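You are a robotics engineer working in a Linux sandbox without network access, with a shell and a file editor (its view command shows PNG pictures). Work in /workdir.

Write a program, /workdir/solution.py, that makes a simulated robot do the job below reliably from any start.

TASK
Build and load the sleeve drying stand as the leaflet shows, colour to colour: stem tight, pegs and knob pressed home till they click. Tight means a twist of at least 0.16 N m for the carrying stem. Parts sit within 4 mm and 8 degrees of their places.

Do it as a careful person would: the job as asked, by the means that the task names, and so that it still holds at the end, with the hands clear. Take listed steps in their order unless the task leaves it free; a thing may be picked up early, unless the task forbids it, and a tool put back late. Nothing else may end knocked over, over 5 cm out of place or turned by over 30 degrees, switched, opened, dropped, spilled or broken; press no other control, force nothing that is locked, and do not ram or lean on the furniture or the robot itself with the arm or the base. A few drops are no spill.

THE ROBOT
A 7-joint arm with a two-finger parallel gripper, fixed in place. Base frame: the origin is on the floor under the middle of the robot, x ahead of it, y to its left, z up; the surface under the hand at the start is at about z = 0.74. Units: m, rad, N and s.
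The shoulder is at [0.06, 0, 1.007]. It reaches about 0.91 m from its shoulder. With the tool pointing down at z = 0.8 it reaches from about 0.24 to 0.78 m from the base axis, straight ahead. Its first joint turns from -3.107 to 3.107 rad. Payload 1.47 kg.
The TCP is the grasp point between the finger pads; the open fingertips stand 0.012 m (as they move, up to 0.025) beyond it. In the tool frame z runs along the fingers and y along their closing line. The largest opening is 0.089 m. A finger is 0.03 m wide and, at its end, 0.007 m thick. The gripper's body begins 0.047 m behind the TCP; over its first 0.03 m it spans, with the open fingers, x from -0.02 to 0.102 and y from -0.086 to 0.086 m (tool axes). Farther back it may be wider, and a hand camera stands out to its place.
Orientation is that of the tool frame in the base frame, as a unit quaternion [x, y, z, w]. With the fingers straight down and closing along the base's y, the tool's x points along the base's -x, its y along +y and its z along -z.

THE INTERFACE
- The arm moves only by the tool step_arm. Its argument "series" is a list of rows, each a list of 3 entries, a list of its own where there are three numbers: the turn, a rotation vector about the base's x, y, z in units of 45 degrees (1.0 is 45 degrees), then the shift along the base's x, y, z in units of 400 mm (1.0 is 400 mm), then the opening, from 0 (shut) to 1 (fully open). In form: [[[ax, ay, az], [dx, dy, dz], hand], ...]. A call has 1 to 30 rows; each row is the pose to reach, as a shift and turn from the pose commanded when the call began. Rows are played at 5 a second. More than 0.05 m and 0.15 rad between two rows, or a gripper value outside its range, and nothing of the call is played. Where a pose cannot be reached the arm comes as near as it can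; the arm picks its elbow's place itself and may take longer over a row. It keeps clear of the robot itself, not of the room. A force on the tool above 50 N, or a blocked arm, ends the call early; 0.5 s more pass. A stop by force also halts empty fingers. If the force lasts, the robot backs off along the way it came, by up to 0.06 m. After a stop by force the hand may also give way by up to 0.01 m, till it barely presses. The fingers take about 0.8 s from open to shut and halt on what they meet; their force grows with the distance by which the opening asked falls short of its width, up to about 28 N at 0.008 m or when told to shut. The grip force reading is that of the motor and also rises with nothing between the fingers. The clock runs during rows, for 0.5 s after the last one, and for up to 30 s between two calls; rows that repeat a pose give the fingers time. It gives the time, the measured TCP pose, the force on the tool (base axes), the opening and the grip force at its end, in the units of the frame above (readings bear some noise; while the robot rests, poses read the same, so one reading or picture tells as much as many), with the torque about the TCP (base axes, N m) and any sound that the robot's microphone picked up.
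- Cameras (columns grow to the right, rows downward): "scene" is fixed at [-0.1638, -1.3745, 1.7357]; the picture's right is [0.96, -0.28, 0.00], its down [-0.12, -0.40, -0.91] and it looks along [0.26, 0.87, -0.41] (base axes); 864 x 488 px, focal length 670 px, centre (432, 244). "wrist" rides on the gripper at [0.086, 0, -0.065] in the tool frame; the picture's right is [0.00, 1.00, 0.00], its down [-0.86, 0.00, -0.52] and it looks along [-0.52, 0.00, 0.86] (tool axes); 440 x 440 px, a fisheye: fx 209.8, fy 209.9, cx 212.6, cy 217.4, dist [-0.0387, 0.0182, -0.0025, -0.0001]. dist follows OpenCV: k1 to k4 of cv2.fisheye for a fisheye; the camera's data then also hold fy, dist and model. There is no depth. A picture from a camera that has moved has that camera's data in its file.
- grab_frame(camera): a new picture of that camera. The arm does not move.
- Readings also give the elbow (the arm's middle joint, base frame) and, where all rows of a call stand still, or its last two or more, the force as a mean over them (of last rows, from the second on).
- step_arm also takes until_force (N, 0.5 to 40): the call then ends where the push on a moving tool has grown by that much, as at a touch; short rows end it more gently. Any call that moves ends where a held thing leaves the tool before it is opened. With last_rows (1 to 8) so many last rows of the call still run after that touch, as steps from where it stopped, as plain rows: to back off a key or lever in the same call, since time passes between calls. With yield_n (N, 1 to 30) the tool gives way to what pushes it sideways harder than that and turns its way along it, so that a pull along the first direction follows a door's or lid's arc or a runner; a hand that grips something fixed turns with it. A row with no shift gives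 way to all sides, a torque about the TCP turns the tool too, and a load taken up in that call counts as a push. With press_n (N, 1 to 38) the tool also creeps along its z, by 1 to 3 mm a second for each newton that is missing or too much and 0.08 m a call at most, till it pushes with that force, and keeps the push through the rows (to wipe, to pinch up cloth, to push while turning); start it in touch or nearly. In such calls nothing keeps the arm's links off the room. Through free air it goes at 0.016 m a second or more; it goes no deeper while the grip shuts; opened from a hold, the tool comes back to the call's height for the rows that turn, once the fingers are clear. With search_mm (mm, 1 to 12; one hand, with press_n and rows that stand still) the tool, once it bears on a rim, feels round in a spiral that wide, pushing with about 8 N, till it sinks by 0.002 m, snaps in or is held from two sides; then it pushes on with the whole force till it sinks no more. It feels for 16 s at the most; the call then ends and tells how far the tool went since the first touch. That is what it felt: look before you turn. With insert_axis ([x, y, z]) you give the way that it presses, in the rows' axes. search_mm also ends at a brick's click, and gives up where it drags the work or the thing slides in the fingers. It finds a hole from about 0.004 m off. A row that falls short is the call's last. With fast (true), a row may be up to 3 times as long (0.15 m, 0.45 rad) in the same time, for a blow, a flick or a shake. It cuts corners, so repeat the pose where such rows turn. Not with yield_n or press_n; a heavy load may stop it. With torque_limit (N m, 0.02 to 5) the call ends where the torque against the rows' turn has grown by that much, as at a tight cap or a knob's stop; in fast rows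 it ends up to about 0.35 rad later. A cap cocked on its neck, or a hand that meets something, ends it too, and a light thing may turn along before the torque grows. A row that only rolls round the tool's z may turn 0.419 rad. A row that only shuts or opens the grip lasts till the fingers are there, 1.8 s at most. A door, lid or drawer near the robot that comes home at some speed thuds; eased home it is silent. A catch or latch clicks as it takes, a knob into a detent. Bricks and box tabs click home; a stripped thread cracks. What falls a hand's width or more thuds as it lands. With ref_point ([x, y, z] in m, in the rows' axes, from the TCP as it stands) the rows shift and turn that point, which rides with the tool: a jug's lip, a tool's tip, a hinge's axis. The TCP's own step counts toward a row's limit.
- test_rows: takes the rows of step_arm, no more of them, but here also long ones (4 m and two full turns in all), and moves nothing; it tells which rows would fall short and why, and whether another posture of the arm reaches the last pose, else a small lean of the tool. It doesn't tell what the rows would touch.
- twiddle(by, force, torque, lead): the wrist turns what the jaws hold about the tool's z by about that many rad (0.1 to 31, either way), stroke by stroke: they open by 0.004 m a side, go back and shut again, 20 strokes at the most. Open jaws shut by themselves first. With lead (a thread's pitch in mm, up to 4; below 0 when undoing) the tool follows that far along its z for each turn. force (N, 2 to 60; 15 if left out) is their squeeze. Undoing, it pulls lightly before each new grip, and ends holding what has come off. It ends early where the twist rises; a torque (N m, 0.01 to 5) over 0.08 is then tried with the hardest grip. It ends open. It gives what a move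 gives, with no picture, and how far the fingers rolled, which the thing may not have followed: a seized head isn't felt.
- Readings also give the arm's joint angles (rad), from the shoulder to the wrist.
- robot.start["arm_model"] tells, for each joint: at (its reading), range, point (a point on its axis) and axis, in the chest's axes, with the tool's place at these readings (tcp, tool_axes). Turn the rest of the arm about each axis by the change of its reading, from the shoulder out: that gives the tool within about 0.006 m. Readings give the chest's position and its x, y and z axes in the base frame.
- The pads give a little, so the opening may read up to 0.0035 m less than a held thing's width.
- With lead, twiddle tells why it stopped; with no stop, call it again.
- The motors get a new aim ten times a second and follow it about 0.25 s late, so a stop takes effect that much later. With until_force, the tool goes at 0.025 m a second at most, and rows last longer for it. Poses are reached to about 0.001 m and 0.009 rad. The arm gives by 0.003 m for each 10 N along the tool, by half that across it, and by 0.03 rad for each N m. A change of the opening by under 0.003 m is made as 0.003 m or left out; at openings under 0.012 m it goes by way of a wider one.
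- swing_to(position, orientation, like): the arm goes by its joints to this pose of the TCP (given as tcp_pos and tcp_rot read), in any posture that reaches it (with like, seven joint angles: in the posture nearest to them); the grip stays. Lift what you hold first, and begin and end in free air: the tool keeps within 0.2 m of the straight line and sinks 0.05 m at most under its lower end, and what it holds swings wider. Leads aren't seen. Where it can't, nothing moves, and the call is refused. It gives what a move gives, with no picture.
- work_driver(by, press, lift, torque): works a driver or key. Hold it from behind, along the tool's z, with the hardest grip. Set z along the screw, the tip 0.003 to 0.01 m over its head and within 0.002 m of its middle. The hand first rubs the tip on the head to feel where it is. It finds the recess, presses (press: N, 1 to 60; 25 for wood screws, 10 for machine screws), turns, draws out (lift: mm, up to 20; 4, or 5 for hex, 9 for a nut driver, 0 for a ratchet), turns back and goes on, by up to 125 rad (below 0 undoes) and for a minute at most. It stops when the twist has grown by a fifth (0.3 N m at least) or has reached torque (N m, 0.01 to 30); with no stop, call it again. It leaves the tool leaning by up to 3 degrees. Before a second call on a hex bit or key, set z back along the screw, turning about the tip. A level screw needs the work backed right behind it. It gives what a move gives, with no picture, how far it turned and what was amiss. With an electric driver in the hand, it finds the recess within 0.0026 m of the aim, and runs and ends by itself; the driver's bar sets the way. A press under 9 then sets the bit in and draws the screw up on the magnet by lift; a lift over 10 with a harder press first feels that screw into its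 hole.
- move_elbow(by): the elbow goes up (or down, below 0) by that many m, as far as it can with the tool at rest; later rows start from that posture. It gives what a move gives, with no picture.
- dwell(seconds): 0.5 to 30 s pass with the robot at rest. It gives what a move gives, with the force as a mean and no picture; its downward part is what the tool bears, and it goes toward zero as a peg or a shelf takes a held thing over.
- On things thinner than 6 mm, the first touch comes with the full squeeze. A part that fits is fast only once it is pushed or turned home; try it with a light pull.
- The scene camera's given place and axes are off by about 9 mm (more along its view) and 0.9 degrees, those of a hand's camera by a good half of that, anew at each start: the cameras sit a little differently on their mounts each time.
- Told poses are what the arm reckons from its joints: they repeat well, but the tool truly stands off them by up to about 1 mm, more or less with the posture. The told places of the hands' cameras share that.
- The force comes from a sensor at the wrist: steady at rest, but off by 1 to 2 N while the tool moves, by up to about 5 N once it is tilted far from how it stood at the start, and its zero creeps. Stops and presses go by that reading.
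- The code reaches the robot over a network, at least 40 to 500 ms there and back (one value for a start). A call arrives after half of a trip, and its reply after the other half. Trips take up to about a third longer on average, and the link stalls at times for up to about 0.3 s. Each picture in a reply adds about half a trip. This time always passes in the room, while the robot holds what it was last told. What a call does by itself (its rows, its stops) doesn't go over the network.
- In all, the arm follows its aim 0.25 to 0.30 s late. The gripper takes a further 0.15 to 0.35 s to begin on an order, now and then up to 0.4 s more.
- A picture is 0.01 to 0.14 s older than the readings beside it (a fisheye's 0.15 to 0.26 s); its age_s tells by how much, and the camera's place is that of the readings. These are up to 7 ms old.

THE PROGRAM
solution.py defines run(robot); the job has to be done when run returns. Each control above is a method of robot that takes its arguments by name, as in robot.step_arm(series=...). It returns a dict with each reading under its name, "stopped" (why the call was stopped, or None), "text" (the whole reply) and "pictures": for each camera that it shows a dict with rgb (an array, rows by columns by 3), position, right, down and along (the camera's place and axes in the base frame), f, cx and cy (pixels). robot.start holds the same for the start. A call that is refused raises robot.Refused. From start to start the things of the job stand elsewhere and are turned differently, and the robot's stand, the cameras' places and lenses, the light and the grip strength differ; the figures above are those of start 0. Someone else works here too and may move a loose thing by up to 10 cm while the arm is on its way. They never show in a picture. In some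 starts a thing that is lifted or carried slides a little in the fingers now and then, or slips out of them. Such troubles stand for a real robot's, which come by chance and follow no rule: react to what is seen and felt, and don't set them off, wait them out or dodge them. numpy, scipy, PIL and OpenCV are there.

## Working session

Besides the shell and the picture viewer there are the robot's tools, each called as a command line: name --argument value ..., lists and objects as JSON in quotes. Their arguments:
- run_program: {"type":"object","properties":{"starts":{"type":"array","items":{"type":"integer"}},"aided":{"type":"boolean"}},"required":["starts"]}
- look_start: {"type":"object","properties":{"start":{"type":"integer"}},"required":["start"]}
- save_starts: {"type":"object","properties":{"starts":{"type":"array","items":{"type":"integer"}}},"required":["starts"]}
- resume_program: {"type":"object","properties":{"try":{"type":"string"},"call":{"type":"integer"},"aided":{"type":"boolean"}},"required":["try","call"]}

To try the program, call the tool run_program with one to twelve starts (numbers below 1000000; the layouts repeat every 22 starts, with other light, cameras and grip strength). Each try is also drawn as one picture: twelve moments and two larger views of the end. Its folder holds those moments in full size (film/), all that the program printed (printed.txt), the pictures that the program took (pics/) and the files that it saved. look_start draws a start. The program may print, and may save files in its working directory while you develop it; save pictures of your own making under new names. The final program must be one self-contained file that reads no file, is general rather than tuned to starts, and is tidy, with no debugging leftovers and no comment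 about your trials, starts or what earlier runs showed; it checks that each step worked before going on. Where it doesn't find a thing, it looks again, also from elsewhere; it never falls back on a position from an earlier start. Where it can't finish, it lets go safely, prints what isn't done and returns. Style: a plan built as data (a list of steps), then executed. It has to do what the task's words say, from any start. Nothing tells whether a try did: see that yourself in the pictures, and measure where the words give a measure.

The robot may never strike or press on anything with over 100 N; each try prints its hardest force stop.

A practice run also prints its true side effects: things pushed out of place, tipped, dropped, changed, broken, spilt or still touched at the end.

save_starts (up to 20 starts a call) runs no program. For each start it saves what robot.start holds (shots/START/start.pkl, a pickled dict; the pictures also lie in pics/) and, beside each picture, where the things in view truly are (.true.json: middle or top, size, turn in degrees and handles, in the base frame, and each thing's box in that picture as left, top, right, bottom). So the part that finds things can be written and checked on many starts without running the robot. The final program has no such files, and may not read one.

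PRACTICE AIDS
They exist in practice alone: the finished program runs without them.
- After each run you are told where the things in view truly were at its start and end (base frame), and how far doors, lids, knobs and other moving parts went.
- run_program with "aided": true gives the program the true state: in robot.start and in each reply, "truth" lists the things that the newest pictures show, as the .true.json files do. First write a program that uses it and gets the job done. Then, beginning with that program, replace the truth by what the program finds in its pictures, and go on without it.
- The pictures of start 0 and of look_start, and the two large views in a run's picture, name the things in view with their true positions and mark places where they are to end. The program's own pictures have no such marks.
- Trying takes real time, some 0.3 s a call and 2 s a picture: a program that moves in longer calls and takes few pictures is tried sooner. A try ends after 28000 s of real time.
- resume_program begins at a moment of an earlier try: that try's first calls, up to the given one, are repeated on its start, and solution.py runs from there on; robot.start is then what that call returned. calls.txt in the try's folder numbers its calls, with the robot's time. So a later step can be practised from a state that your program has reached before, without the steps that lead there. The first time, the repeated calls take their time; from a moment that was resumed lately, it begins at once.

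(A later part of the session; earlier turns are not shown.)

View /workdir/v/w0.png

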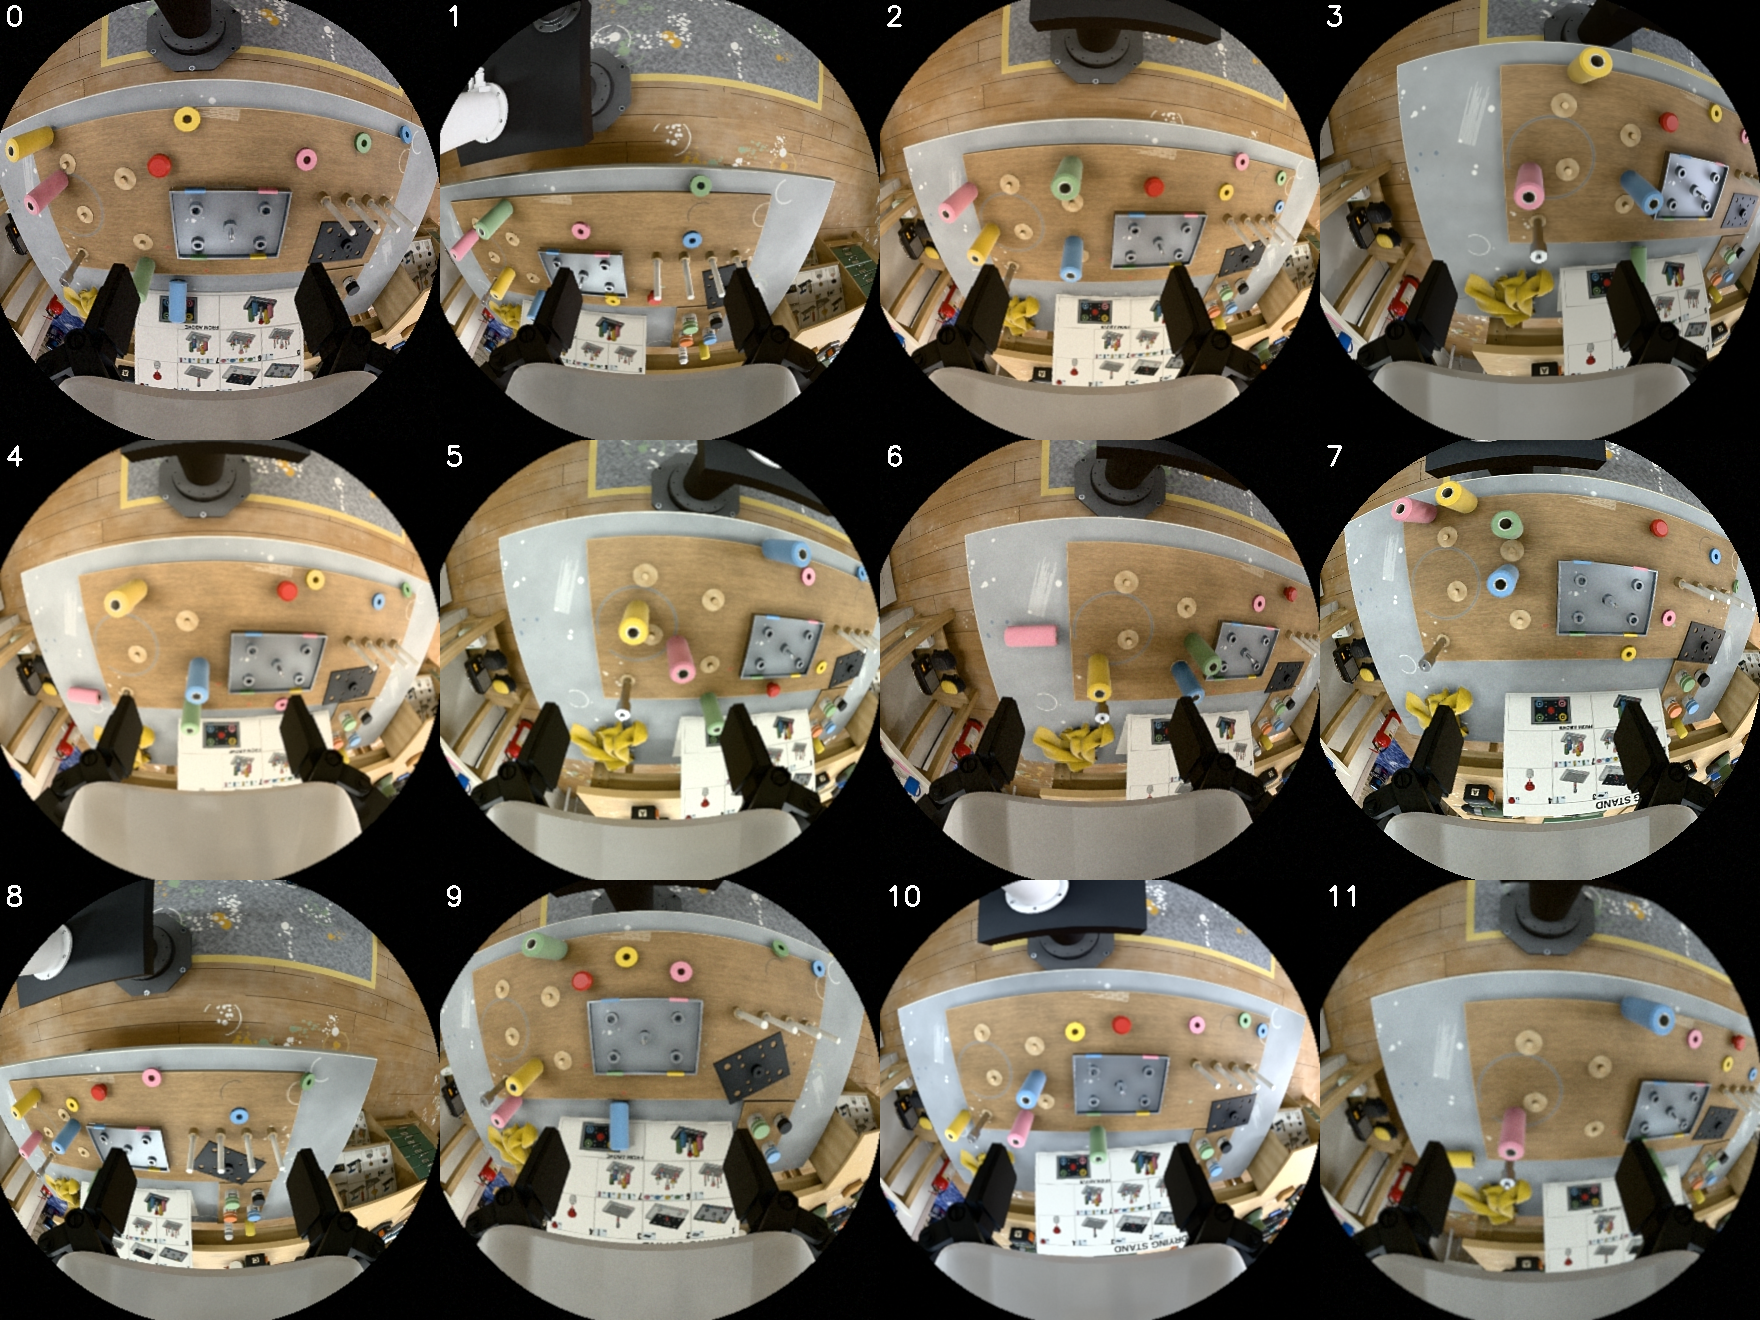

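View /workdir/v/w1.png

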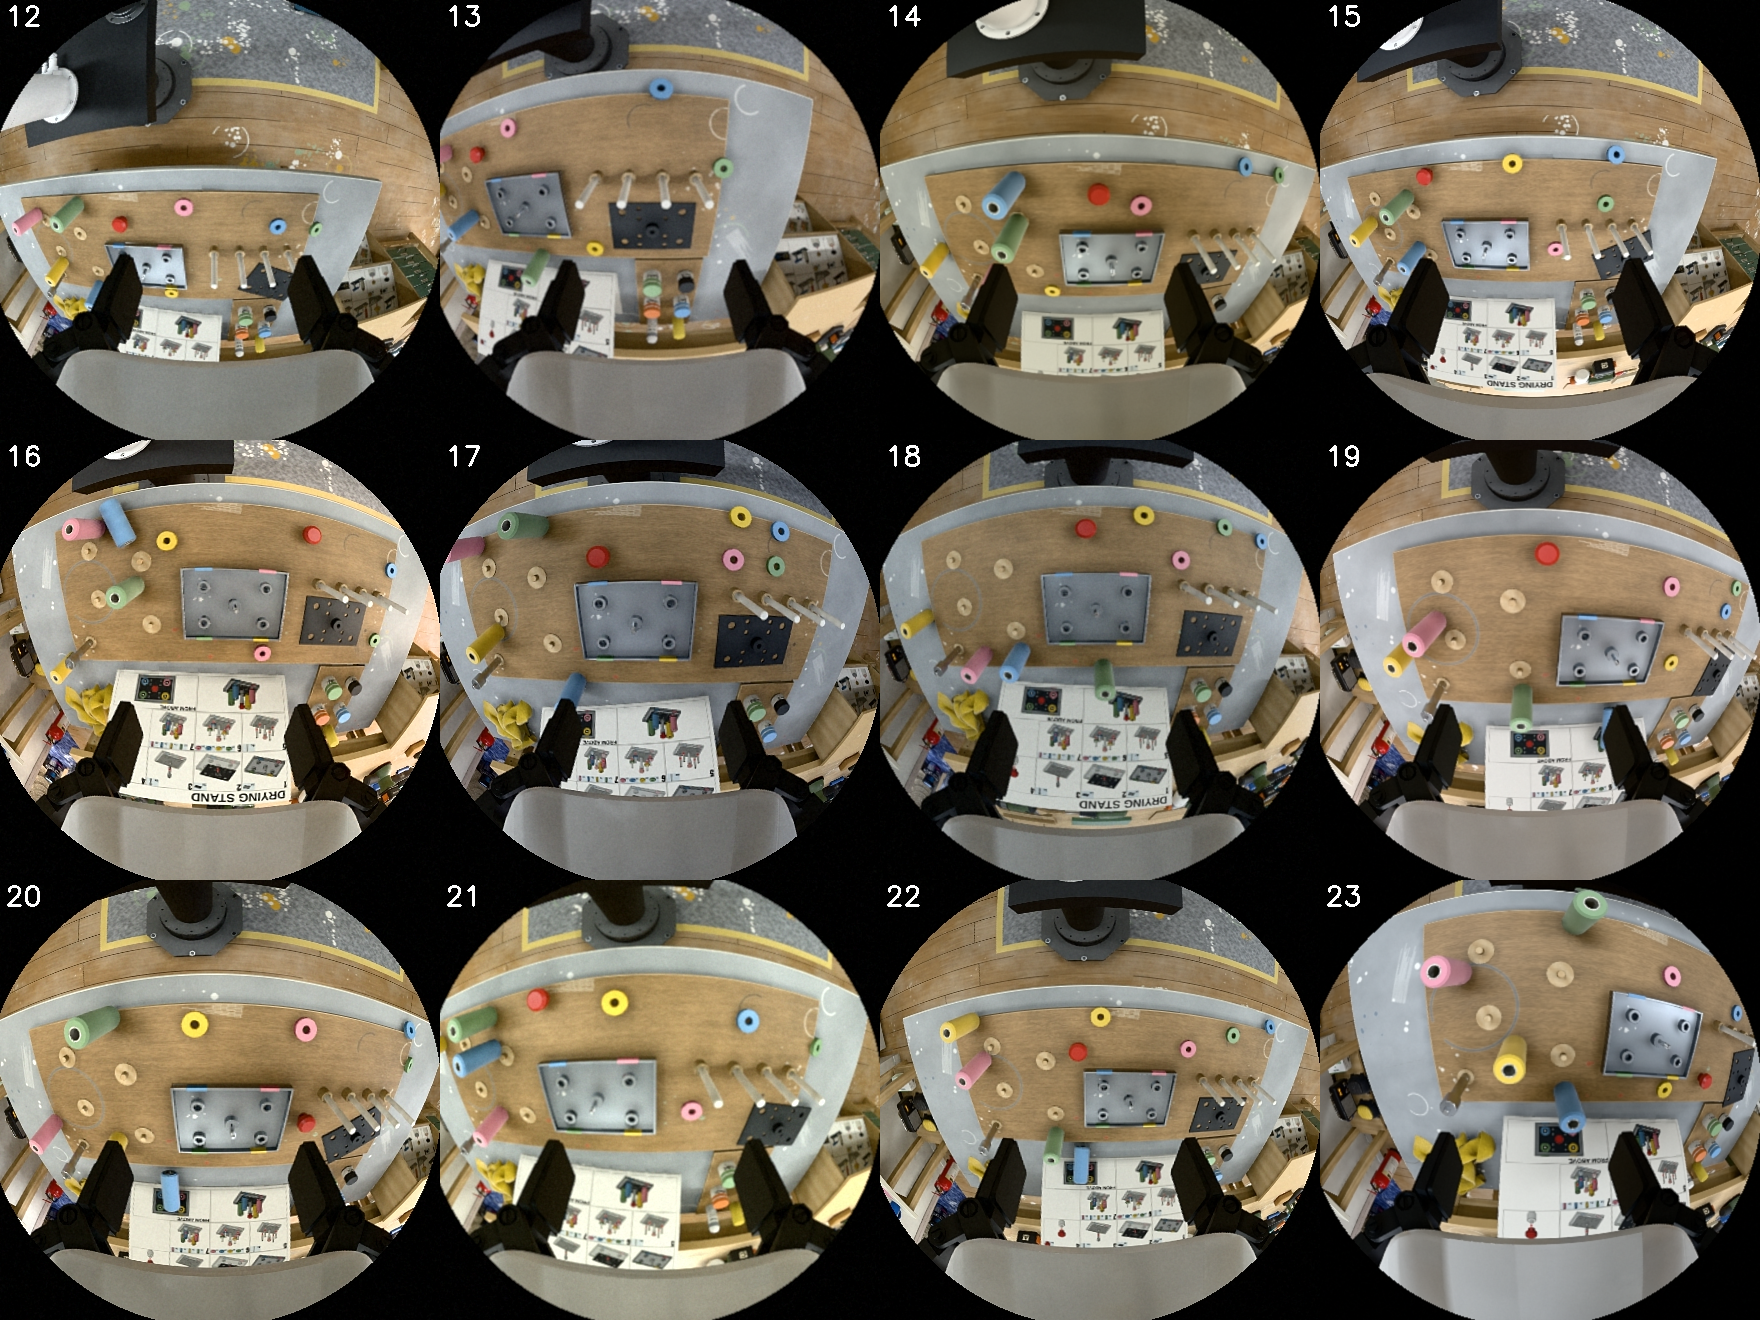

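View /workdir/v/s0.png

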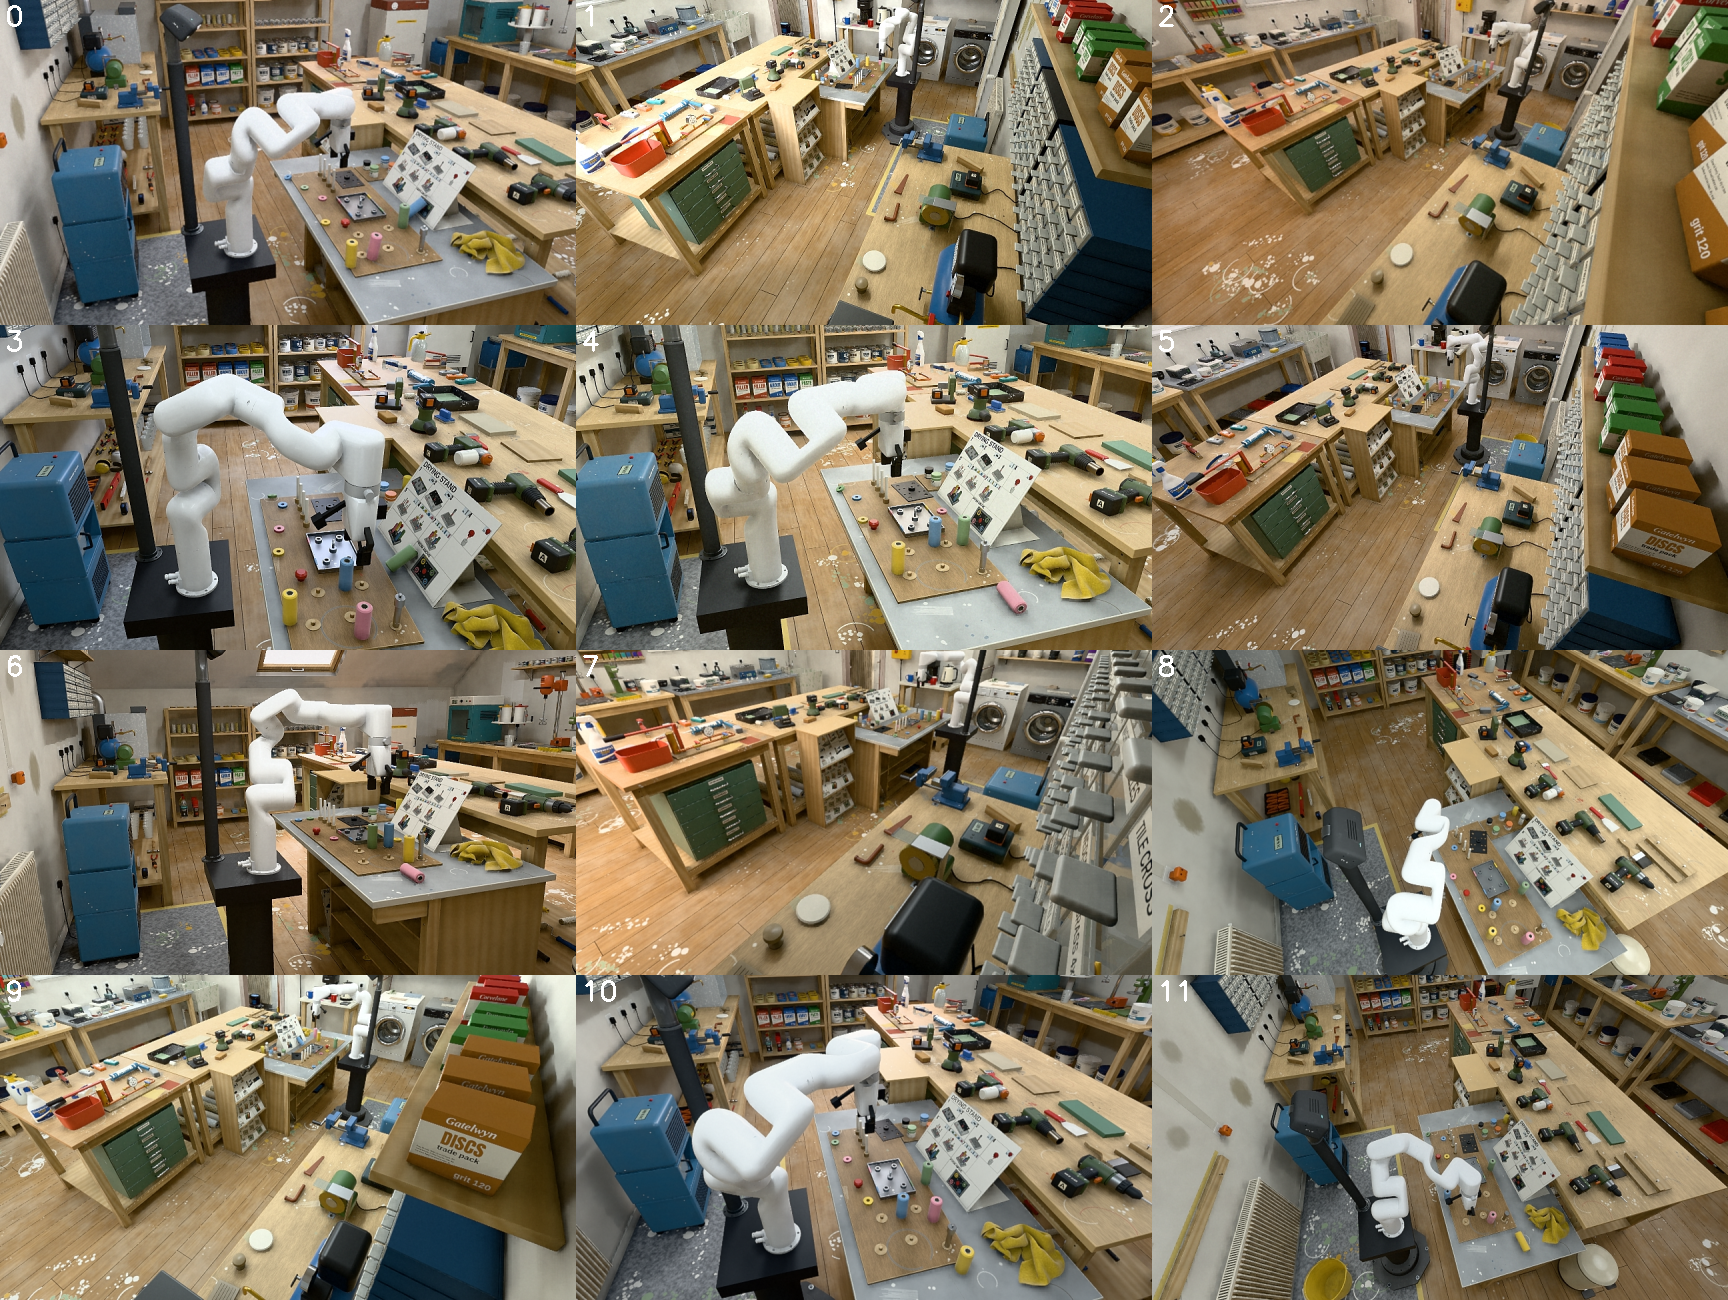

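```bash
cd /workdir; cat > truth.py <<'E'
import json,pickle,numpy as np
def things(s):
    t={}
    for c in ['scene','wrist']:
        for th in json.load(open(f'/workdir/shots/{s}/pics/000_{c}.true.json'))['things']:
            t[(th['name'],tuple(th['centre']))]=th
    return [t[k] for k in sorted(t)]
E
python3 -c "
from truth import *
for s in range(22):
    T=things(s)
    st=[t for t in T if 'stem' in t['name']][0]['centre']
    o=np.array([st[0]-0.085,st[1]+0.34])
    out=[]
    for t in T:
        n=t['name']
        if 'peg' in n or 'stem' in n or 'board' in n or 'foot' in n: continue
        c=np.array(t['centre'][:2])-o
        nm=n[0]+('S' if 'sleeve' in n else 'C' if 'collar' in n else 'K' if 'knob' in n else 'P')
        out.append('%s(%d,%d%s)'%(nm,round(c[0]*1000),round(c[1]*1000),(' t%d y%d z%d'%(t['tilt'],t['yaw'],t['centre'][2]*1000) if t['tilt'] else (' y%d'%t['yaw'] if 'plate' in n else ''))))
    print(s,o.round(3),len(T),' '.join(out))
"; cat shots/3/pics/000_wrist.true.json | python3 -m json.tool | grep -A25 foot\" | tr -d ' \n'
```

```text
0 [0.6  0.12] 16 bC(-212,369 t19 y-112 z750) bS(191,-112 t50 y-15 z786) dP(55,270 y-90) gC(-170,238) gS(104,-174) pC(-125,122) pS(-99,-327 t5 y60 z800) rK(-115,-110) yC(-182,-67) yS(-193,-341)
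1 [0.45 0.17] 16 bC(-101,241) bS(113,-162) dP(63,352 y15) gC(-215,246 t16 y83 z750) gS(-178,-160) pC(-122,19) pS(-98,-334) rK(72,166) yC(105,56) yS(30,-250)
2 [0.6  0.12] 16 bC(-92,361) bS(7,-182) dP(84,306 y-80) gC(-173,324) gS(-161,-179) pC(-194,166) pS(-122,-396) rK(-131,-33) yC(-122,142) yS(-23,-366)
3 [0.5  0.07] 16 bC(-119,326) bS(-6,-170) dP(55,270 y-90) gC(-149,410 t19 y-178 z751) gS(191,-107 t51 y-137 z786) pC(-156,162) pS(-13,-354) rK(-128,-113) yC(-177,27) yS(-189,-276)
4 [0.6  0.17] 16 bC(-158,236) bS(7,-161) dP(77,241 y-84) gC(-203,339 t26 y-51 z753) gS(100,-179) pC(122,38) pS(101,-476 t90 y178 z759) rK(-156,-5) yC(-180,55) yS(-156,-270)
5 [0.5  0.07] 16 bC(-215,234 t16 y161 z750) bS(-199,-75) dP(64,321 y-77) gC(-144,408 t21 y166 z751) gS(138,-160) pC(-164,25) pS(0,-242) rK(109,2) yC(56,162) yS(-67,-314)
6 [0.55 0.22] 15 bC(-165,370) bS(45,-170) dP(92,261 y-90) gC(-100,377) gS(-20,-154) pC(-121,6) pS(-33,-472 t90 y0 z759) rK(-165,107) yC(124,-103) yS(30,-346)
7 [0.45 0.22] 16 bC(-141,284) bS(-45,-189) dP(98,321 y84) gC(-85,406 t24 y163 z752) gS(-130,-179) pC(30,160) pS(-186,-338) rK(-159,94) yC(122,70) yS(-190,-259)
8 [0.55 0.12] 16 bC(-102,268) bS(-62,-151) dP(61,251 y-119) gC(-184,405 t24 y-138 z752) gS(126,-133) pC(-192,97) pS(-4,-354) rK(-168,-24) yC(-127,-128) yS(-157,-263)
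9 [0.5  0.07] 16 bC(-192,365) bS(184,-56 t47 y-27 z787) dP(61,235 y-60) gC(-204,258 t25 y39 z752) gS(-180,-159) pC(-121,62) pS(138,-328) rK(-110,-106) yC(-148,-31) yS(54,-240)
10 [0.5  0.17] 16 bC(-161,367) bS(-17,-182) dP(92,346 y98) gC(-176,296) gS(135,-48) pC(-145,160) pS(87,-226) rK(-135,-6) yC(-118,-94) yS(95,-421)
11 [0.6  0.22] 16 bC(-104,312) bS(-196,-137) dP(62,230 y84) gC(-204,380 t26 y-151 z752) gS(135,-8) pC(-162,15) pS(8,-328) rK(-180,161) yC(-121,155) yS(132,-480 t90 y-175 z759)
12 [0.5  0.17] 16 bC(-123,310) bS(106,-185) dP(73,337 y-114) gC(-112,411 t18 y-101 z751) gS(-178,-154) pC(-168,109) pS(-156,-326 t6 y-41 z801) rK(-133,-37) yC(108,51) yS(20,-299)
13 [0.5  0.07] 16 bC(-207,283 t21 y90 z751) bS(23,-206 t5 y92 z800) dP(55,270 y-90) gC(-74,397) gP(197,270) gS(138,-2) pC(-171,-7) pS(-161,-240) rK(-134,-103) yC(109,144) yS(-66,-328)
14 [0.55 0.17] 16 bC(-212,265 t17 y-98 z750) bS(-171,-173) dP(57,246 y-90) gC(-207,387 t21 y1 z751) gS(-90,-180) pC(-124,48) pS(47,-269) rK(-152,-28) yC(110,-137) yS(-2,-427)
15 [0.6  0.17] 16 bC(-216,275 t15 y91 z750) bS(15,-197 t5 y8 z800) dP(54,357 y-64) gC(-108,266) gS(-131,-185) pC(14,163) pS(97,-208) rK(-182,-113) yC(-194,71) yS(-61,-342)
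16 [0.45 0.22] 16 bC(-127,381) bS(-175,-219 t90 y-66 z768) dP(28,236 y-89) gC(62,382) gS(-42,-196) pC(109,68) pS(-174,-274) rK(-153,140) yC(-126,-126) yS(137,-424)
17 [0.45 0.07] 16 bC(-184,249) bS(133,-130) dP(38,234 y93) gC(-117,246) gS(-183,-165) pC(-115,160) pS(-185,-323) rK(-114,-55) yC(-192,169) yS(13,-310 t6 y100 z800)
18 [0.5  0.02] 16 bC(-193,374) bS(92,-164) dP(55,270 y-90) gC(-195,260) gS(135,16) pC(-106,162) pS(98,-260) rK(-153,-18) yC(-185,85) yS(-10,-422)
19 [0.55 0.22] 16 bC(-115,303) bS(194,40 t54 y-28 z783) dP(62,366 y176) gC(-178,325) gS(98,-166) pC(-140,107) pS(-59,-321) rK(-170,-128) yC(26,163) yS(-19,-379)
20 [0.6  0.12] 16 bC(-209,376 t20 y13 z751) bS(198,-133 t60 y-83 z781) dP(61,305 y-59) gC(-131,410 t19 y35 z751) gS(-189,-194) pC(-169,109) pS(19,-398) rK(1,142) yC(-169,-59) yS(57,-230)
21 [0.55 0.02] 16 bC(-137,243) bS(-110,-208 t7 y-108 z801) dP(78,366 y-97) gC(-108,410 t20 y69 z751) gS(-171,-201) pC(29,164) pS(42,-248) rK(-179,-76) yC(-158,41) yS(-148,-396)
"name":"dryingstandfoot","centre":[0.5,0.07,0.776],"size":[0.2,0.144,0.054],"yaw":-90.0,"tilt":0,"foot_top_z":[0.749,0.803],"box":[326,147,412,221]}]}
```

look_start --start 3

```text
time: 0.0
tcp_pos: [0.455, -0.2795, 1.0284]
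tcp_rot: [0.0, 1.0, 0.001, 0.001]
contact_force: [0.0, 0.0, 0.0]
ft_torque: [0.0, 0.0, 0.0]
grip_width: 0.0888
grasp_force: 0.1
joint angles: [-0.572, 0.017, -0.044, 1.845, 0.003, 1.279, 2.524]
elbow: [0.1069, -0.033, 1.2991]
chest position: [0.0002, -0.0001, 1.0069]
chest axes: [[1.0, -0.0002, 0.0], [0.0002, 1.0, 0.0], [0.0, 0.0, 1.0]]
pictures: runs/003_start3/pics/000_scene.png, runs/003_start3/pics/000_wrist.png
```

View /workdir/runs/003_start3/pics/000_scene.png

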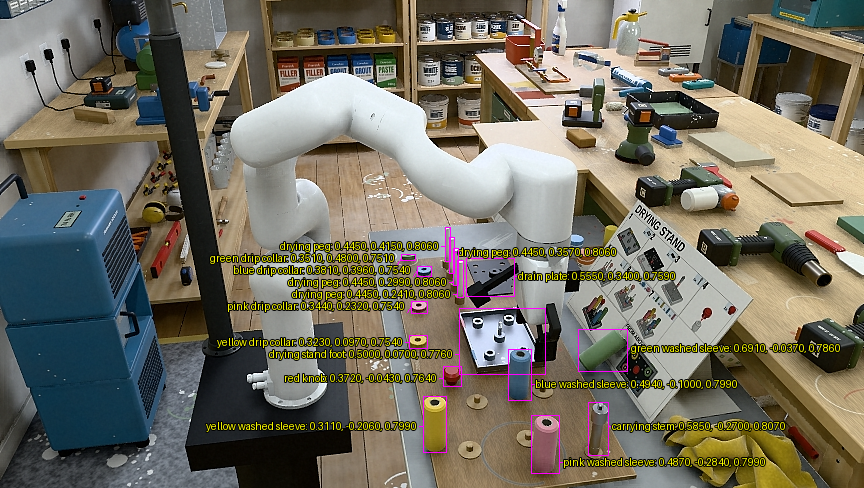

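```bash
cd /workdir; cat shots/13/pics/000_wrist.true.json | python3 -c "
import json,sys
for t in json.load(sys.stdin)['things']: print(t)"; ls runs; python3 -c "
import pickle
for s in range(24):
    d=pickle.load(open(f'shots/{s}/start.pkl','rb'))
    w=d['pictures']['wrist']
    print(s,d['joint angles'],w['f'],w['fy'],w['cx'],w['cy'],w['dist'],(w['position']-d['tcp_pos']).round(4),w['along'])
"
```

```text
{'name': 'drain plate', 'centre': [0.555, 0.34, 0.759], 'size': [0.168, 0.112, 0.02], 'yaw': -90.0, 'tilt': 0, 'foot_top_z': [0.749, 0.769], 'box': [168, 203, 257, 249]}
{'name': 'pink drip collar', 'centre': [0.329, 0.063, 0.754], 'size': [0.038, 0.038, 0.01], 'yaw': -2.0, 'tilt': 0, 'foot_top_z': [0.749, 0.759], 'box': [58, 115, 79, 140]}
{'name': 'pink washed sleeve', 'centre': [0.339, -0.17, 0.799], 'size': [0.04, 0.038, 0.1], 'yaw': 121.0, 'tilt': 0, 'foot_top_z': [0.749, 0.849], 'box': [-16, 140, 15, 172]}
{'name': 'blue drip collar', 'centre': [0.293, 0.353, 0.751], 'size': [0.038, 0.038, 0.01], 'yaw': 90.0, 'tilt': 21, 'foot_top_z': [0.74, 0.763], 'box': [209, 78, 234, 101]}
{'name': 'blue washed sleeve', 'centre': [0.523, -0.136, 0.8], 'size': [0.04, 0.038, 0.1], 'yaw': 92.0, 'tilt': 5, 'foot_top_z': [0.748, 0.852], 'box': [7, 209, 40, 245]}
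{'name': 'yellow drip collar', 'centre': [0.609, 0.214, 0.754], 'size': [0.038, 0.038, 0.01], 'yaw': 87.0, 'tilt': 0, 'foot_top_z': [0.749, 0.759], 'box': [146, 240, 165, 256]}
{'name': 'yellow washed sleeve', 'centre': [0.434, -0.258, 0.799], 'size': [0.04, 0.038, 0.1], 'yaw': -109.0, 'tilt': 0, 'foot_top_z': [0.749, 0.849], 'box': [-19, 181, 6, 210]}
{'name': 'green drip collar', 'centre': [0.426, 0.467, 0.754], 'size': [0.038, 0.038, 0.01], 'yaw': 64.0, 'tilt': 0, 'foot_top_z': [0.749, 0.759], 'box': [272, 157, 295, 179]}
{'name': 'green washed sleeve', 'centre': [0.638, 0.068, 0.799], 'size': [0.04, 0.038, 0.1], 'yaw': -75.0, 'tilt': 0, 'foot_top_z': [0.749, 0.849], 'box': [78, 247, 113, 291]}
{'name': 'carrying stem', 'centre': [0.585, -0.27, 0.807], 'size': [0.027, 0.027, 0.11], 'yaw': -90.0, 'tilt': 0, 'foot_top_z': [0.752, 0.862], 'box': [-6, 235, 14, 259]}
{'name': 'red knob', 'centre': [0.366, -0.033, 0.764], 'size': [0.036, 0.036, 0.031], 'yaw': 12.0, 'tilt': 0, 'foot_top_z': [0.749, 0.78], 'box': [28, 143, 47, 166]}
{'name': 'drying peg', 'centre': [0.445, 0.415, 0.806], 'size': [0.012, 0.012, 0.115], 'yaw': -90.0, 'tilt': 0, 'foot_top_z': [0.749, 0.864], 'box': [253, 176, 274, 210]}
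{'name': 'drying peg', 'centre': [0.445, 0.357, 0.806], 'size': [0.012, 0.012, 0.115], 'yaw': -90.0, 'tilt': 0, 'foot_top_z': [0.749, 0.864], 'box': [219, 175, 231, 208]}
{'name': 'drying peg', 'centre': [0.445, 0.299, 0.806], 'size': [0.012, 0.012, 0.115], 'yaw': -90.0, 'tilt': 0, 'foot_top_z': [0.749, 0.864], 'box': [177, 175, 193, 208]}
{'name': 'drying peg', 'centre': [0.445, 0.241, 0.806], 'size': [0.012, 0.012, 0.115], 'yaw': -90.0, 'tilt': 0, 'foot_top_z': [0.749, 0.864], 'box': [135, 176, 160, 209]}
{'name': 'green touch-up pot', 'centre': [0.697, 0.34, 0.775], 'size': [0.043, 0.043, 0.052], 'yaw': -90.0, 'tilt': 0, 'foot_top_z': [0.749, 0.801], 'box': [202, 270, 222, 297]}
003_start3
0 [1.656, -0.586, -1.178, 2.066, -0.55, 1.36, -2.468] 209.8 209.9 212.6 217.4 [-0.0387  0.0182 -0.0025 -0.0001] [-0.0863 -0.0002  0.0648] [ 0.5179 -0.0017 -0.8554]
1 [1.206, -0.403, -0.009, 2.288, -0.003, 1.257, -1.943] 209.8 209.9 212.6 217.4 [-0.0387  0.0182 -0.0025 -0.0001] [-0.0863 -0.0003  0.0647] [ 5.178e-01 -2.000e-04 -8.555e-01]
2 [1.274, -0.899, -0.908, 2.178, -0.665, 1.613, -2.573] 209.8 209.9 212.6 217.4 [-0.0387  0.0182 -0.0025 -0.0001] [-0.0862  0.0002  0.0651] [ 5.181e-01 -6.000e-04 -8.553e-01]
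3 [-0.572, 0.017, -0.044, 1.845, 0.003, 1.279, 2.524] 209.8 209.9 212.6 217.4 [-0.0387  0.0182 -0.0025 -0.0001] [-0.0864  0.0001  0.0646] [ 5.190e-01  2.000e-04 -8.547e-01]
4 [1.543, -0.77, -1.061, 2.059, -0.653, 1.532, -2.478] 209.8 209.9 212.6 217.4 [-0.0387  0.0182 -0.0025 -0.0001] [-0.0865  0.0003  0.0648] [ 0.5181 -0.0011 -0.8554]
5 [-0.728, -0.232, 0.138, 2.066, 0.033, 1.306, 2.539] 209.8 209.9 212.6 217.4 [-0.0387  0.0182 -0.0025 -0.0001] [-0.086   0.      0.0649] [ 0.5173  0.0023 -0.8559]
6 [-1.792, -0.749, 1.072, 2.054, 0.642, 1.518, 2.243] 209.8 209.9 212.6 217.4 [-0.0387  0.0182 -0.0025 -0.0001] [-0.0861  0.0002  0.065 ] [ 0.5172  0.0014 -0.8559]
7 [1.508, -0.688, -0.932, 2.028, -0.534, 1.569, -2.435] 209.8 209.9 212.6 217.4 [-0.0387  0.0182 -0.0025 -0.0001] [-0.0863  0.0003  0.0649] [ 0.5155 -0.0018 -0.8569]
8 [0.991, -0.271, 0.002, 2.096, 0.0, 1.316, -2.149] 209.8 209.9 212.6 217.4 [-0.0387  0.0182 -0.0025 -0.0001] [-0.0864  0.      0.0647] [ 5.171e-01 -6.000e-04 -8.559e-01]
9 [1.613, -0.545, -1.117, 1.92, -0.485, 1.491, -2.539] 209.8 209.9 212.6 217.4 [-0.0387  0.0182 -0.0025 -0.0001] [-0.0868 -0.0002  0.0648] [ 5.168e-01  7.000e-04 -8.561e-01]
10 [1.192, -0.627, -0.6, 2.108, -0.337, 1.573, -2.457] 209.8 209.9 212.6 217.4 [-0.0387  0.0182 -0.0025 -0.0001] [-0.0859  0.0001  0.0648] [ 0.5144  0.0019 -0.8576]
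11 [-1.705, -0.874, 1.107, 2.112, 0.756, 1.534, 2.311] 209.8 209.9 212.6 217.4 [-0.0387  0.0182 -0.0025 -0.0001] [-0.0866 -0.0001  0.0648] [ 5.172e-01  1.000e-04 -8.558e-01]
12 [1.152, -0.353, -0.014, 2.133, -0.005, 1.363, -2.002] 209.8 209.9 212.6 217.4 [-0.0387  0.0182 -0.0025 -0.0001] [-0.0866  0.0001  0.065 ] [ 5.168e-01 -8.000e-04 -8.561e-01]
13 [0.738, 0.035, 0.03, 1.815, -0.002, 1.292, -2.374] 209.8 209.9 212.6 217.4 [-0.0387  0.0182 -0.0025 -0.0001] [-0.0866  0.0002  0.0651] [ 5.168e-01 -6.000e-04 -8.561e-01]
14 [0.983, -0.639, -0.435, 2.414, -0.264, 1.33, -2.452] 209.8 209.9 212.6 217.4 [-0.0387  0.0182 -0.0025 -0.0001] [-0.0862  0.0001  0.065 ] [ 0.5165 -0.0035 -0.8563]
15 [0.763, -0.208, -0.03, 1.927, -0.005, 1.424, -2.407] 209.8 209.9 212.6 217.4 [-0.0387  0.0182 -0.0025 -0.0001] [-0.0862  0.0002  0.0649] [ 5.160e-01  6.000e-04 -8.567e-01]
16 [1.398, -0.356, -0.77, 1.958, -0.246, 1.447, -2.45] 209.8 209.9 212.6 217.4 [-0.0387  0.0182 -0.0025 -0.0001] [-0.0868  0.      0.065 ] [ 0.5178  0.0019 -0.8556]
17 [1.522, -0.766, -0.937, 2.22, -0.597, 1.461, -2.321] 209.8 209.9 212.6 217.4 [-0.0387  0.0182 -0.0025 -0.0001] [-0.0861  0.      0.0652] [ 5.177e-01 -1.000e-04 -8.556e-01]
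18 [1.454, -0.67, -1.019, 1.929, -0.559, 1.599, -2.611] 209.8 209.9 212.6 217.4 [-0.0387  0.0182 -0.0025 -0.0001] [-0.0864  0.0002  0.0654] [ 0.5178 -0.0013 -0.8555]
19 [1.614, -0.756, -1.091, 2.114, -0.658, 1.466, -2.395] 209.8 209.9 212.6 217.4 [-0.0387  0.0182 -0.0025 -0.0001] [-0.086   0.      0.0652] [ 0.5176 -0.0015 -0.8556]
20 [1.627, -0.73, -1.119, 2.166, -0.654, 1.395, -2.374] 209.8 209.9 212.6 217.4 [-0.0387  0.0182 -0.0025 -0.0001] [-0.0862 -0.0001  0.0652] [ 5.164e-01 -4.000e-04 -8.563e-01]
21 [1.677, -0.688, -1.101, 2.149, -0.614, 1.389, -2.325] 209.8 209.9 212.6 217.4 [-0.0387  0.0182 -0.0025 -0.0001] [-0.0862 -0.0001  0.0648] [ 0.516  -0.0023 -0.8566]
22 [1.449, -0.707, -0.92, 1.984, -0.545, 1.623, -2.512] 209.8 209.9 212.6 217.4 [-0.0387  0.0182 -0.0025 -0.0001] [-0.0862 -0.0003  0.0647] [ 0.5191 -0.     -0.8547]
23 [-1.66, -0.892, 1.105, 2.108, 0.768, 1.548, 2.354] 209.8 209.9 212.6 217.4 [-0.0387  0.0182 -0.0025 -0.0001] [-0.0861 -0.0003  0.0649] [ 5.189e-01  4.000e-04 -8.549e-01]
```

```bash
cd /workdir; cat > lib0.py <<'E'
import numpy as np, pickle, time
from scipy.spatial.transform import Rotation as Rot
def down(yaw=0.0, pitch=0.0):
    "tool orientation: fingers down, default = camera on the robot side"
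    R0=Rot.from_quat([0,1,0,0])
    return Rot.from_euler('z',yaw,degrees=True)*Rot.from_euler('y',pitch,degrees=True)*R0
class Arm:
    def __init__(s,robot):
        s.r=robot; s.last=robot.start; s.p=np.array(robot.start['tcp_pos'],float); s.R=Rot.from_quat(robot.start['tcp_rot']); s.g=1.0; s.log=[]
    def go(s,p=None,R=None,g=None,step=0.045,astep=0.14,hold=0,verbose=False,**kw):
        p=s.p if p is None else np.array(p,float); R=s.R if R is None else R; g=s.g if g is None else g
        while True:
            d=p-s.p; rv=(R*s.R.inv()).as_rotvec()
            n=int(max(1,np.ceil(np.linalg.norm(d)/step),np.ceil(np.linalg.norm(rv)/astep)))
            m=min(n,30-hold)
            rows=[[list(rv*k/n/(np.pi/4)),list(d*k/n/0.4),g] for k in range(1,m+1)]
            rows+= [rows[-1]]*hold
            o=s.r.step_arm(series=rows,**kw); s.last=o; s.g=g
            s.p=s.p+d*m/n; s.R=Rot.from_rotvec(rv*m/n)*s.R
            if verbose or o['stopped']: print(o['text'])
            if o['stopped']:
                s.p=np.array(o['tcp_pos']); s.R=Rot.from_quat(o['tcp_rot']); return o
            if m==n: return o
    def swing(s,p,R,like=None):
        kw={} if like is None else {'like':list(like)}
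        o=s.r.swing_to(position=list(map(float,p)),orientation=list(map(float,R.as_quat())),**kw); s.last=o
        s.p=np.array(p,float); s.R=R; return o
    def snap(s,name,cam='wrist'):
        o=s.r.grab_frame(camera=cam)
        s.log.append((name,dict(o),dict(s.last,pictures=None)))
        print(name,s.last['tcp_pos'],s.last['tcp_rot'],s.last['joint angles'],list(s.last.get('pictures',{})))
        return o
    def save(s): pickle.dump(s.log,open('log.pkl','wb'))
E
cat lib0.py > solution.py; cat >> solution.py <<'E'
def run(robot):
    a=Arm(robot)
    T=robot.start['truth']
    print(T)
    o=np.array([0.5,0.02,0])
    a.go([0.45,0.05,1.03],down(),verbose=True)
    f=a.snap('over'); print(f['text'], list(f))
    a.go(o+[0.12,0.0,0.96],down(0,-25)); a.snap('leaf')
    a.go(o+[0.16,0.05,0.97],down(0,-25)); a.snap('leaf2')
    a.go(o+[0.16,-0.06,0.97],down(0,-25)); a.snap('leaf3')
    a.go(o+[0.0,0.0,0.97],down(0,0));
    a.go(o+[0.0,0.0,0.86],down(0,0)); a.snap('tray')
    a.go(o+[0.0,0.0,0.83],down(0,0)); a.snap('tray2')
    a.go(o+[0.0,0.0,0.95],down(0,0));
    a.go(o+[0.055,0.27,0.95],down(0,0)); a.snap('plate')
    a.go(o+[0.085,0.27,0.85],down(0,0)); a.snap('plate2')
    a.go(o+[0.085,0.27,0.95],down(0,0));
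    a.go(o+[-0.153,-0.018,0.95],down(0,0));
    a.go(o+[-0.153,-0.018,0.80],down(0,0)); a.snap('knob')
    a.go(o+[-0.153,-0.018,0.95],down(0,0));
    a.go(o+[0.085,-0.34,0.95],down(0,0)); 
    a.go(o+[0.085,-0.34,0.89],down(0,0)); a.snap('stem')
    a.go(o+[0.085,-0.34,0.95],down(0,0)); 
    a.save()
E
```

```text
(no output)
```

run_program --starts '[18]' --aided true

```text
start 18: the program ran to its end; ended at 31 s after 27 calls; force stops 0; side effects: none; picture: runs/004_start18/film.png
truly, at the start (base frame, m): drain plate middle [0.555, 0.29, 0.759], turned -90.0 degrees; pink drip collar middle [0.394, 0.182, 0.754], turned 92.0 degrees; pink washed sleeve middle [0.598, -0.24, 0.799], turned 33.0 degrees; blue drip collar middle [0.307, 0.394, 0.754], turned -122.0 degrees; blue washed sleeve middle [0.592, -0.144, 0.799], turned -114.0 degrees; yellow drip collar middle [0.315, 0.105, 0.754], turned 164.0 degrees; yellow washed sleeve middle [0.49, -0.402, 0.79], turned 109.0 degrees; green drip collar middle [0.305, 0.28, 0.754], turned 139.0 degrees; green washed sleeve middle [0.635, 0.036, 0.799], turned 61.0 degrees; carrying stem middle [0.585, -0.32, 0.807], turned -90.0 degrees; red knob middle [0.347, 0.002, 0.764], turned 127.0 degrees; drying peg middle [0.445, 0.365, 0.806], turned -90.0 degrees; drying peg middle [0.445, 0.307, 0.806], turned -90.0 degrees; drying peg middle [0.445, 0.249, 0.806], turned -90.0 degrees; drying peg middle [0.445, 0.191, 0.806], turned -90.0 degrees; drying stand foot middle [0.5, 0.02, 0.776], turned -90.0 degrees
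truly, at the end (base frame, m): drain plate middle [0.555, 0.29, 0.759], turned -90.0 degrees; pink washed sleeve middle [0.598, -0.24, 0.799], turned 33.0 degrees; blue washed sleeve middle [0.592, -0.144, 0.799], turned -114.0 degrees; yellow washed sleeve middle [0.49, -0.402, 0.79], turned 109.0 degrees; green washed sleeve middle [0.635, 0.036, 0.799], turned 61.0 degrees; carrying stem middle [0.585, -0.32, 0.807], turned -90.0 degrees; red knob middle [0.347, 0.002, 0.764], turned 127.0 degrees; drying peg middle [0.445, 0.365, 0.806], turned -90.0 degrees; drying peg middle [0.445, 0.307, 0.806], turned -90.0 degrees; drying peg middle [0.445, 0.249, 0.806], turned -90.0 degrees; drying peg middle [0.445, 0.191, 0.806], turned -90.0 degrees; yellow duster middle [0.814, -0.382, 0.763], its own corners [[0.719, -0.31, 0.741], [0.748, -0.393, 0.741], [0.74, -0.485, 0.746], [0.877, -0.335, 0.741]], 26% lying open; drying stand leaflet middle [0.792, -0.013, 0.873], turned -94.0 degrees; drying stand foot middle [0.5, 0.02, 0.776], turned -90.0 degrees; drying stand work board middle [0.47, 0.02, 0.754], turned -90.0 degrees; battery pack A latch middle [0.997, -0.253, 0.911], turned to 0.0 degrees (shut 0.0, open 60.0)
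truly, parts that move: battery pack A latch turns from 0 (shut) to 60 (open) degrees: 0 at the start, 0 to 0 on the way, 0 at the end
z': [0.752, 0.862]}, {'name': 'red knob', 'centre': [0.347, 0.002, 0.764], 'size': [0.036, 0.036, 0.031], 'yaw': 127.0, 'tilt': 0, 'foot_top_z': [0.749, 0.78]}, {'name': 'drying peg', 'centre': [0.445, 0.365, 0.806], 'size': [0.012, 0.012, 0.115], 'yaw': -90.0, 'tilt': 0, 'foot_top_z': [0.749, 0.864]}, {'name': 'drying peg', 'centre': [0.445, 0.307, 0.806], 'size': [0.012, 0.012, 0.115], 'yaw': -90.0, 'tilt': 0, 'foot_top_z': [0.749, 0.864]}, {'name': 'drying peg', 'centre': [0.445, 0.249, 0.806], 'size': [0.012, 0.012, 0.115], 'yaw': -90.0, 'tilt': 0, 'foot_top_z': [0.749, 0.864]}, {'name': 'drying peg', 'centre': [0.445, 0.191, 0.806], 'size': [0.012, 0.012, 0.115], 'yaw': -90.0, 'tilt': 0, 'foot_top_z': [0.749, 0.864]}, {'name': 'drying stand foot', 'centre': [0.5, 0.02, 0.776], 'size': [0.2, 0.144, 0.054], 'yaw': -90.0, 'tilt': 0, 'foot_top_z': [0.749, 0.803]}]
time: 1.0
tcp_pos: [0.45, 0.0499, 1.0301]
tcp_rot: [0.001, 1.0, -0.002, 0.0]
contact_force: [0.1, -0.2, -0.2]
ft_torque: [0.02, 0.01, 0.02]
grip_width: 0.0888
grasp_force: 0.1
joint angles: [1.445, -0.679, -1.005, 2.119, -0.565, 1.454, -2.506]
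elbow: [0.0841, -0.166, 1.253]
joints allow a turn about the tool's z of: [5.934, -1.047]
chest position: [-0.0, 0.0001, 1.007]
chest axes: [[1.0, 0.0, 0.0], [0.0, 1.0, 0.0], [0.0, 0.0, 1.0]]
over [0.45, 0.0499, 1.0301] [0.001, 1.0, -0.002, 0.0] [1.445, -0.679, -1.005, 2.119, -0.565, 1.454, -2.506] []
taken ['stopped', 'text', 'taken', 'truth', 'pictures']
leaf [0.6199, 0.0208, 0.9599] [0.001, 0.977, 0.0, 0.213] [1.789, -0.565, -1.606, 2.094, -0.93, 0.756, -2.473] []
leaf2 [0.6604, 0.0703, 0.97] [0.002, 0.977, -0.001, 0.214] [2.11, -0.595, -1.782, 1.904, -0.942, 0.833, -2.409] []
leaf3 [0.6605, -0.0393, 0.9704] [-0.001, 0.976, -0.001, 0.216] [1.861, -0.665, -1.717, 1.922, -0.941, 0.817, -2.616] []
tray [0.5, 0.0212, 0.8606] [0.0, 1.0, -0.001, -0.001] [1.766, -0.602, -1.627, 2.257, -0.742, 0.995, -2.55] []
tray2 [0.5001, 0.0204, 0.8302] [0.001, 1.0, -0.001, -0.001] [1.843, -0.623, -1.738, 2.278, -0.803, 0.927, -2.517] []
plate [0.5555, 0.2893, 0.9501] [0.001, 1.0, 0.0, 0.0] [2.803, -0.672, -1.97, 1.585, -0.635, 1.314, -2.218] []
plate2 [0.5854, 0.2896, 0.8506] [0.0, 1.0, 0.0, 0.0] [2.894, -0.848, -2.114, 1.578, -0.771, 1.169, -2.192] []
knob [0.3474, 0.0018, 0.7999] [0.001, 1.0, 0.0, -0.001] [1.196, -0.852, -1.344, 2.791, -1.086, 0.977, -2.36] []
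stem [0.5785, -0.3113, 0.8897] [0.0, 1.0, -0.002, 0.0] [1.782, -1.539, -1.262, 1.459, -1.578, 1.881, -3.039] []
```

```bash
cd /workdir; ls runs/004_start18 runs/004_start18/pics; cat runs/004_start18/calls.txt | cut -c1-200 | head -30; python3 -c "
import cv2,numpy as np,glob
fs=sorted(glob.glob('runs/004_start18/pics/*wrist.png'))
print(fs)
ims=[cv2.resize(cv2.imread(f),None,fx=2,fy=2,interpolation=cv2.INTER_CUBIC) for f in fs]
cv2.imwrite('v/a.png',np.vstack([np.hstack(ims[5:7]),np.hstack(ims[8:10])]))
im=cv2.imread(fs[3]); cv2.imwrite('v/b.png',cv2.resize(im[::-1,::-1],None,fx=3.5,fy=3.5,interpolation=cv2.INTER_CUBIC))
"
```

```text
runs/004_start18:
calls.txt
film
film.png
log.pkl
pics
printed.txt
solution.py

runs/004_start18/pics:
000_scene.json
000_scene.png
000_wrist.json
000_wrist.png
002_wrist.json
002_wrist.png
004_wrist.json
004_wrist.png
006_wrist.json
006_wrist.png
009_wrist.json
009_wrist.png
012_wrist.json
012_wrist.png
014_wrist.json
014_wrist.png
018_wrist.json
018_wrist.png
020_wrist.json
020_wrist.png
025_wrist.json
025_wrist.png
031_wrist.json
031_wrist.png
1 1.0 s step_arm
2 1.1 s grab_frame
3 2.9 s step_arm
4 3.0 s grab_frame
5 4.1 s step_arm
6 4.2 s grab_frame
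7 6.3 s step_arm
8 6.4 s grab_frame
9 8.7 s step_arm
10 10.0 s step_arm
11 10.1 s grab_frame
12 11.0 s step_arm
13 11.1 s grab_frame
14 12.4 s step_arm
15 15.3 s step_arm
16 15.4 s grab_frame
17 16.7 s step_arm
18 16.8 s grab_frame
19 18.9 s step_arm
20 21.5 s step_arm
21 23.1 s step_arm
22 23.2 s grab_frame
23 24.8 s step_arm
24 28.2 s step_arm
25 30.1 s step_arm
26 30.2 s grab_frame
27 31.3 s step_arm
['runs/004_start18/pics/000_wrist.png', 'runs/004_start18/pics/002_wrist.png', 'runs/004_start18/pics/004_wrist.png', 'runs/004_start18/pics/006_wrist.png', 'runs/004_start18/pics/009_wrist.png', 'runs/004_start18/pics/012_wrist.png', 'runs/004_start18/pics/014_wrist.png', 'runs/004_start18/pics/018_wrist.png', 'runs/004_start18/pics/020_wrist.png', 'runs/004_start18/pics/025_wrist.png', 'runs/004_start18/pics/031_wrist.png']
```

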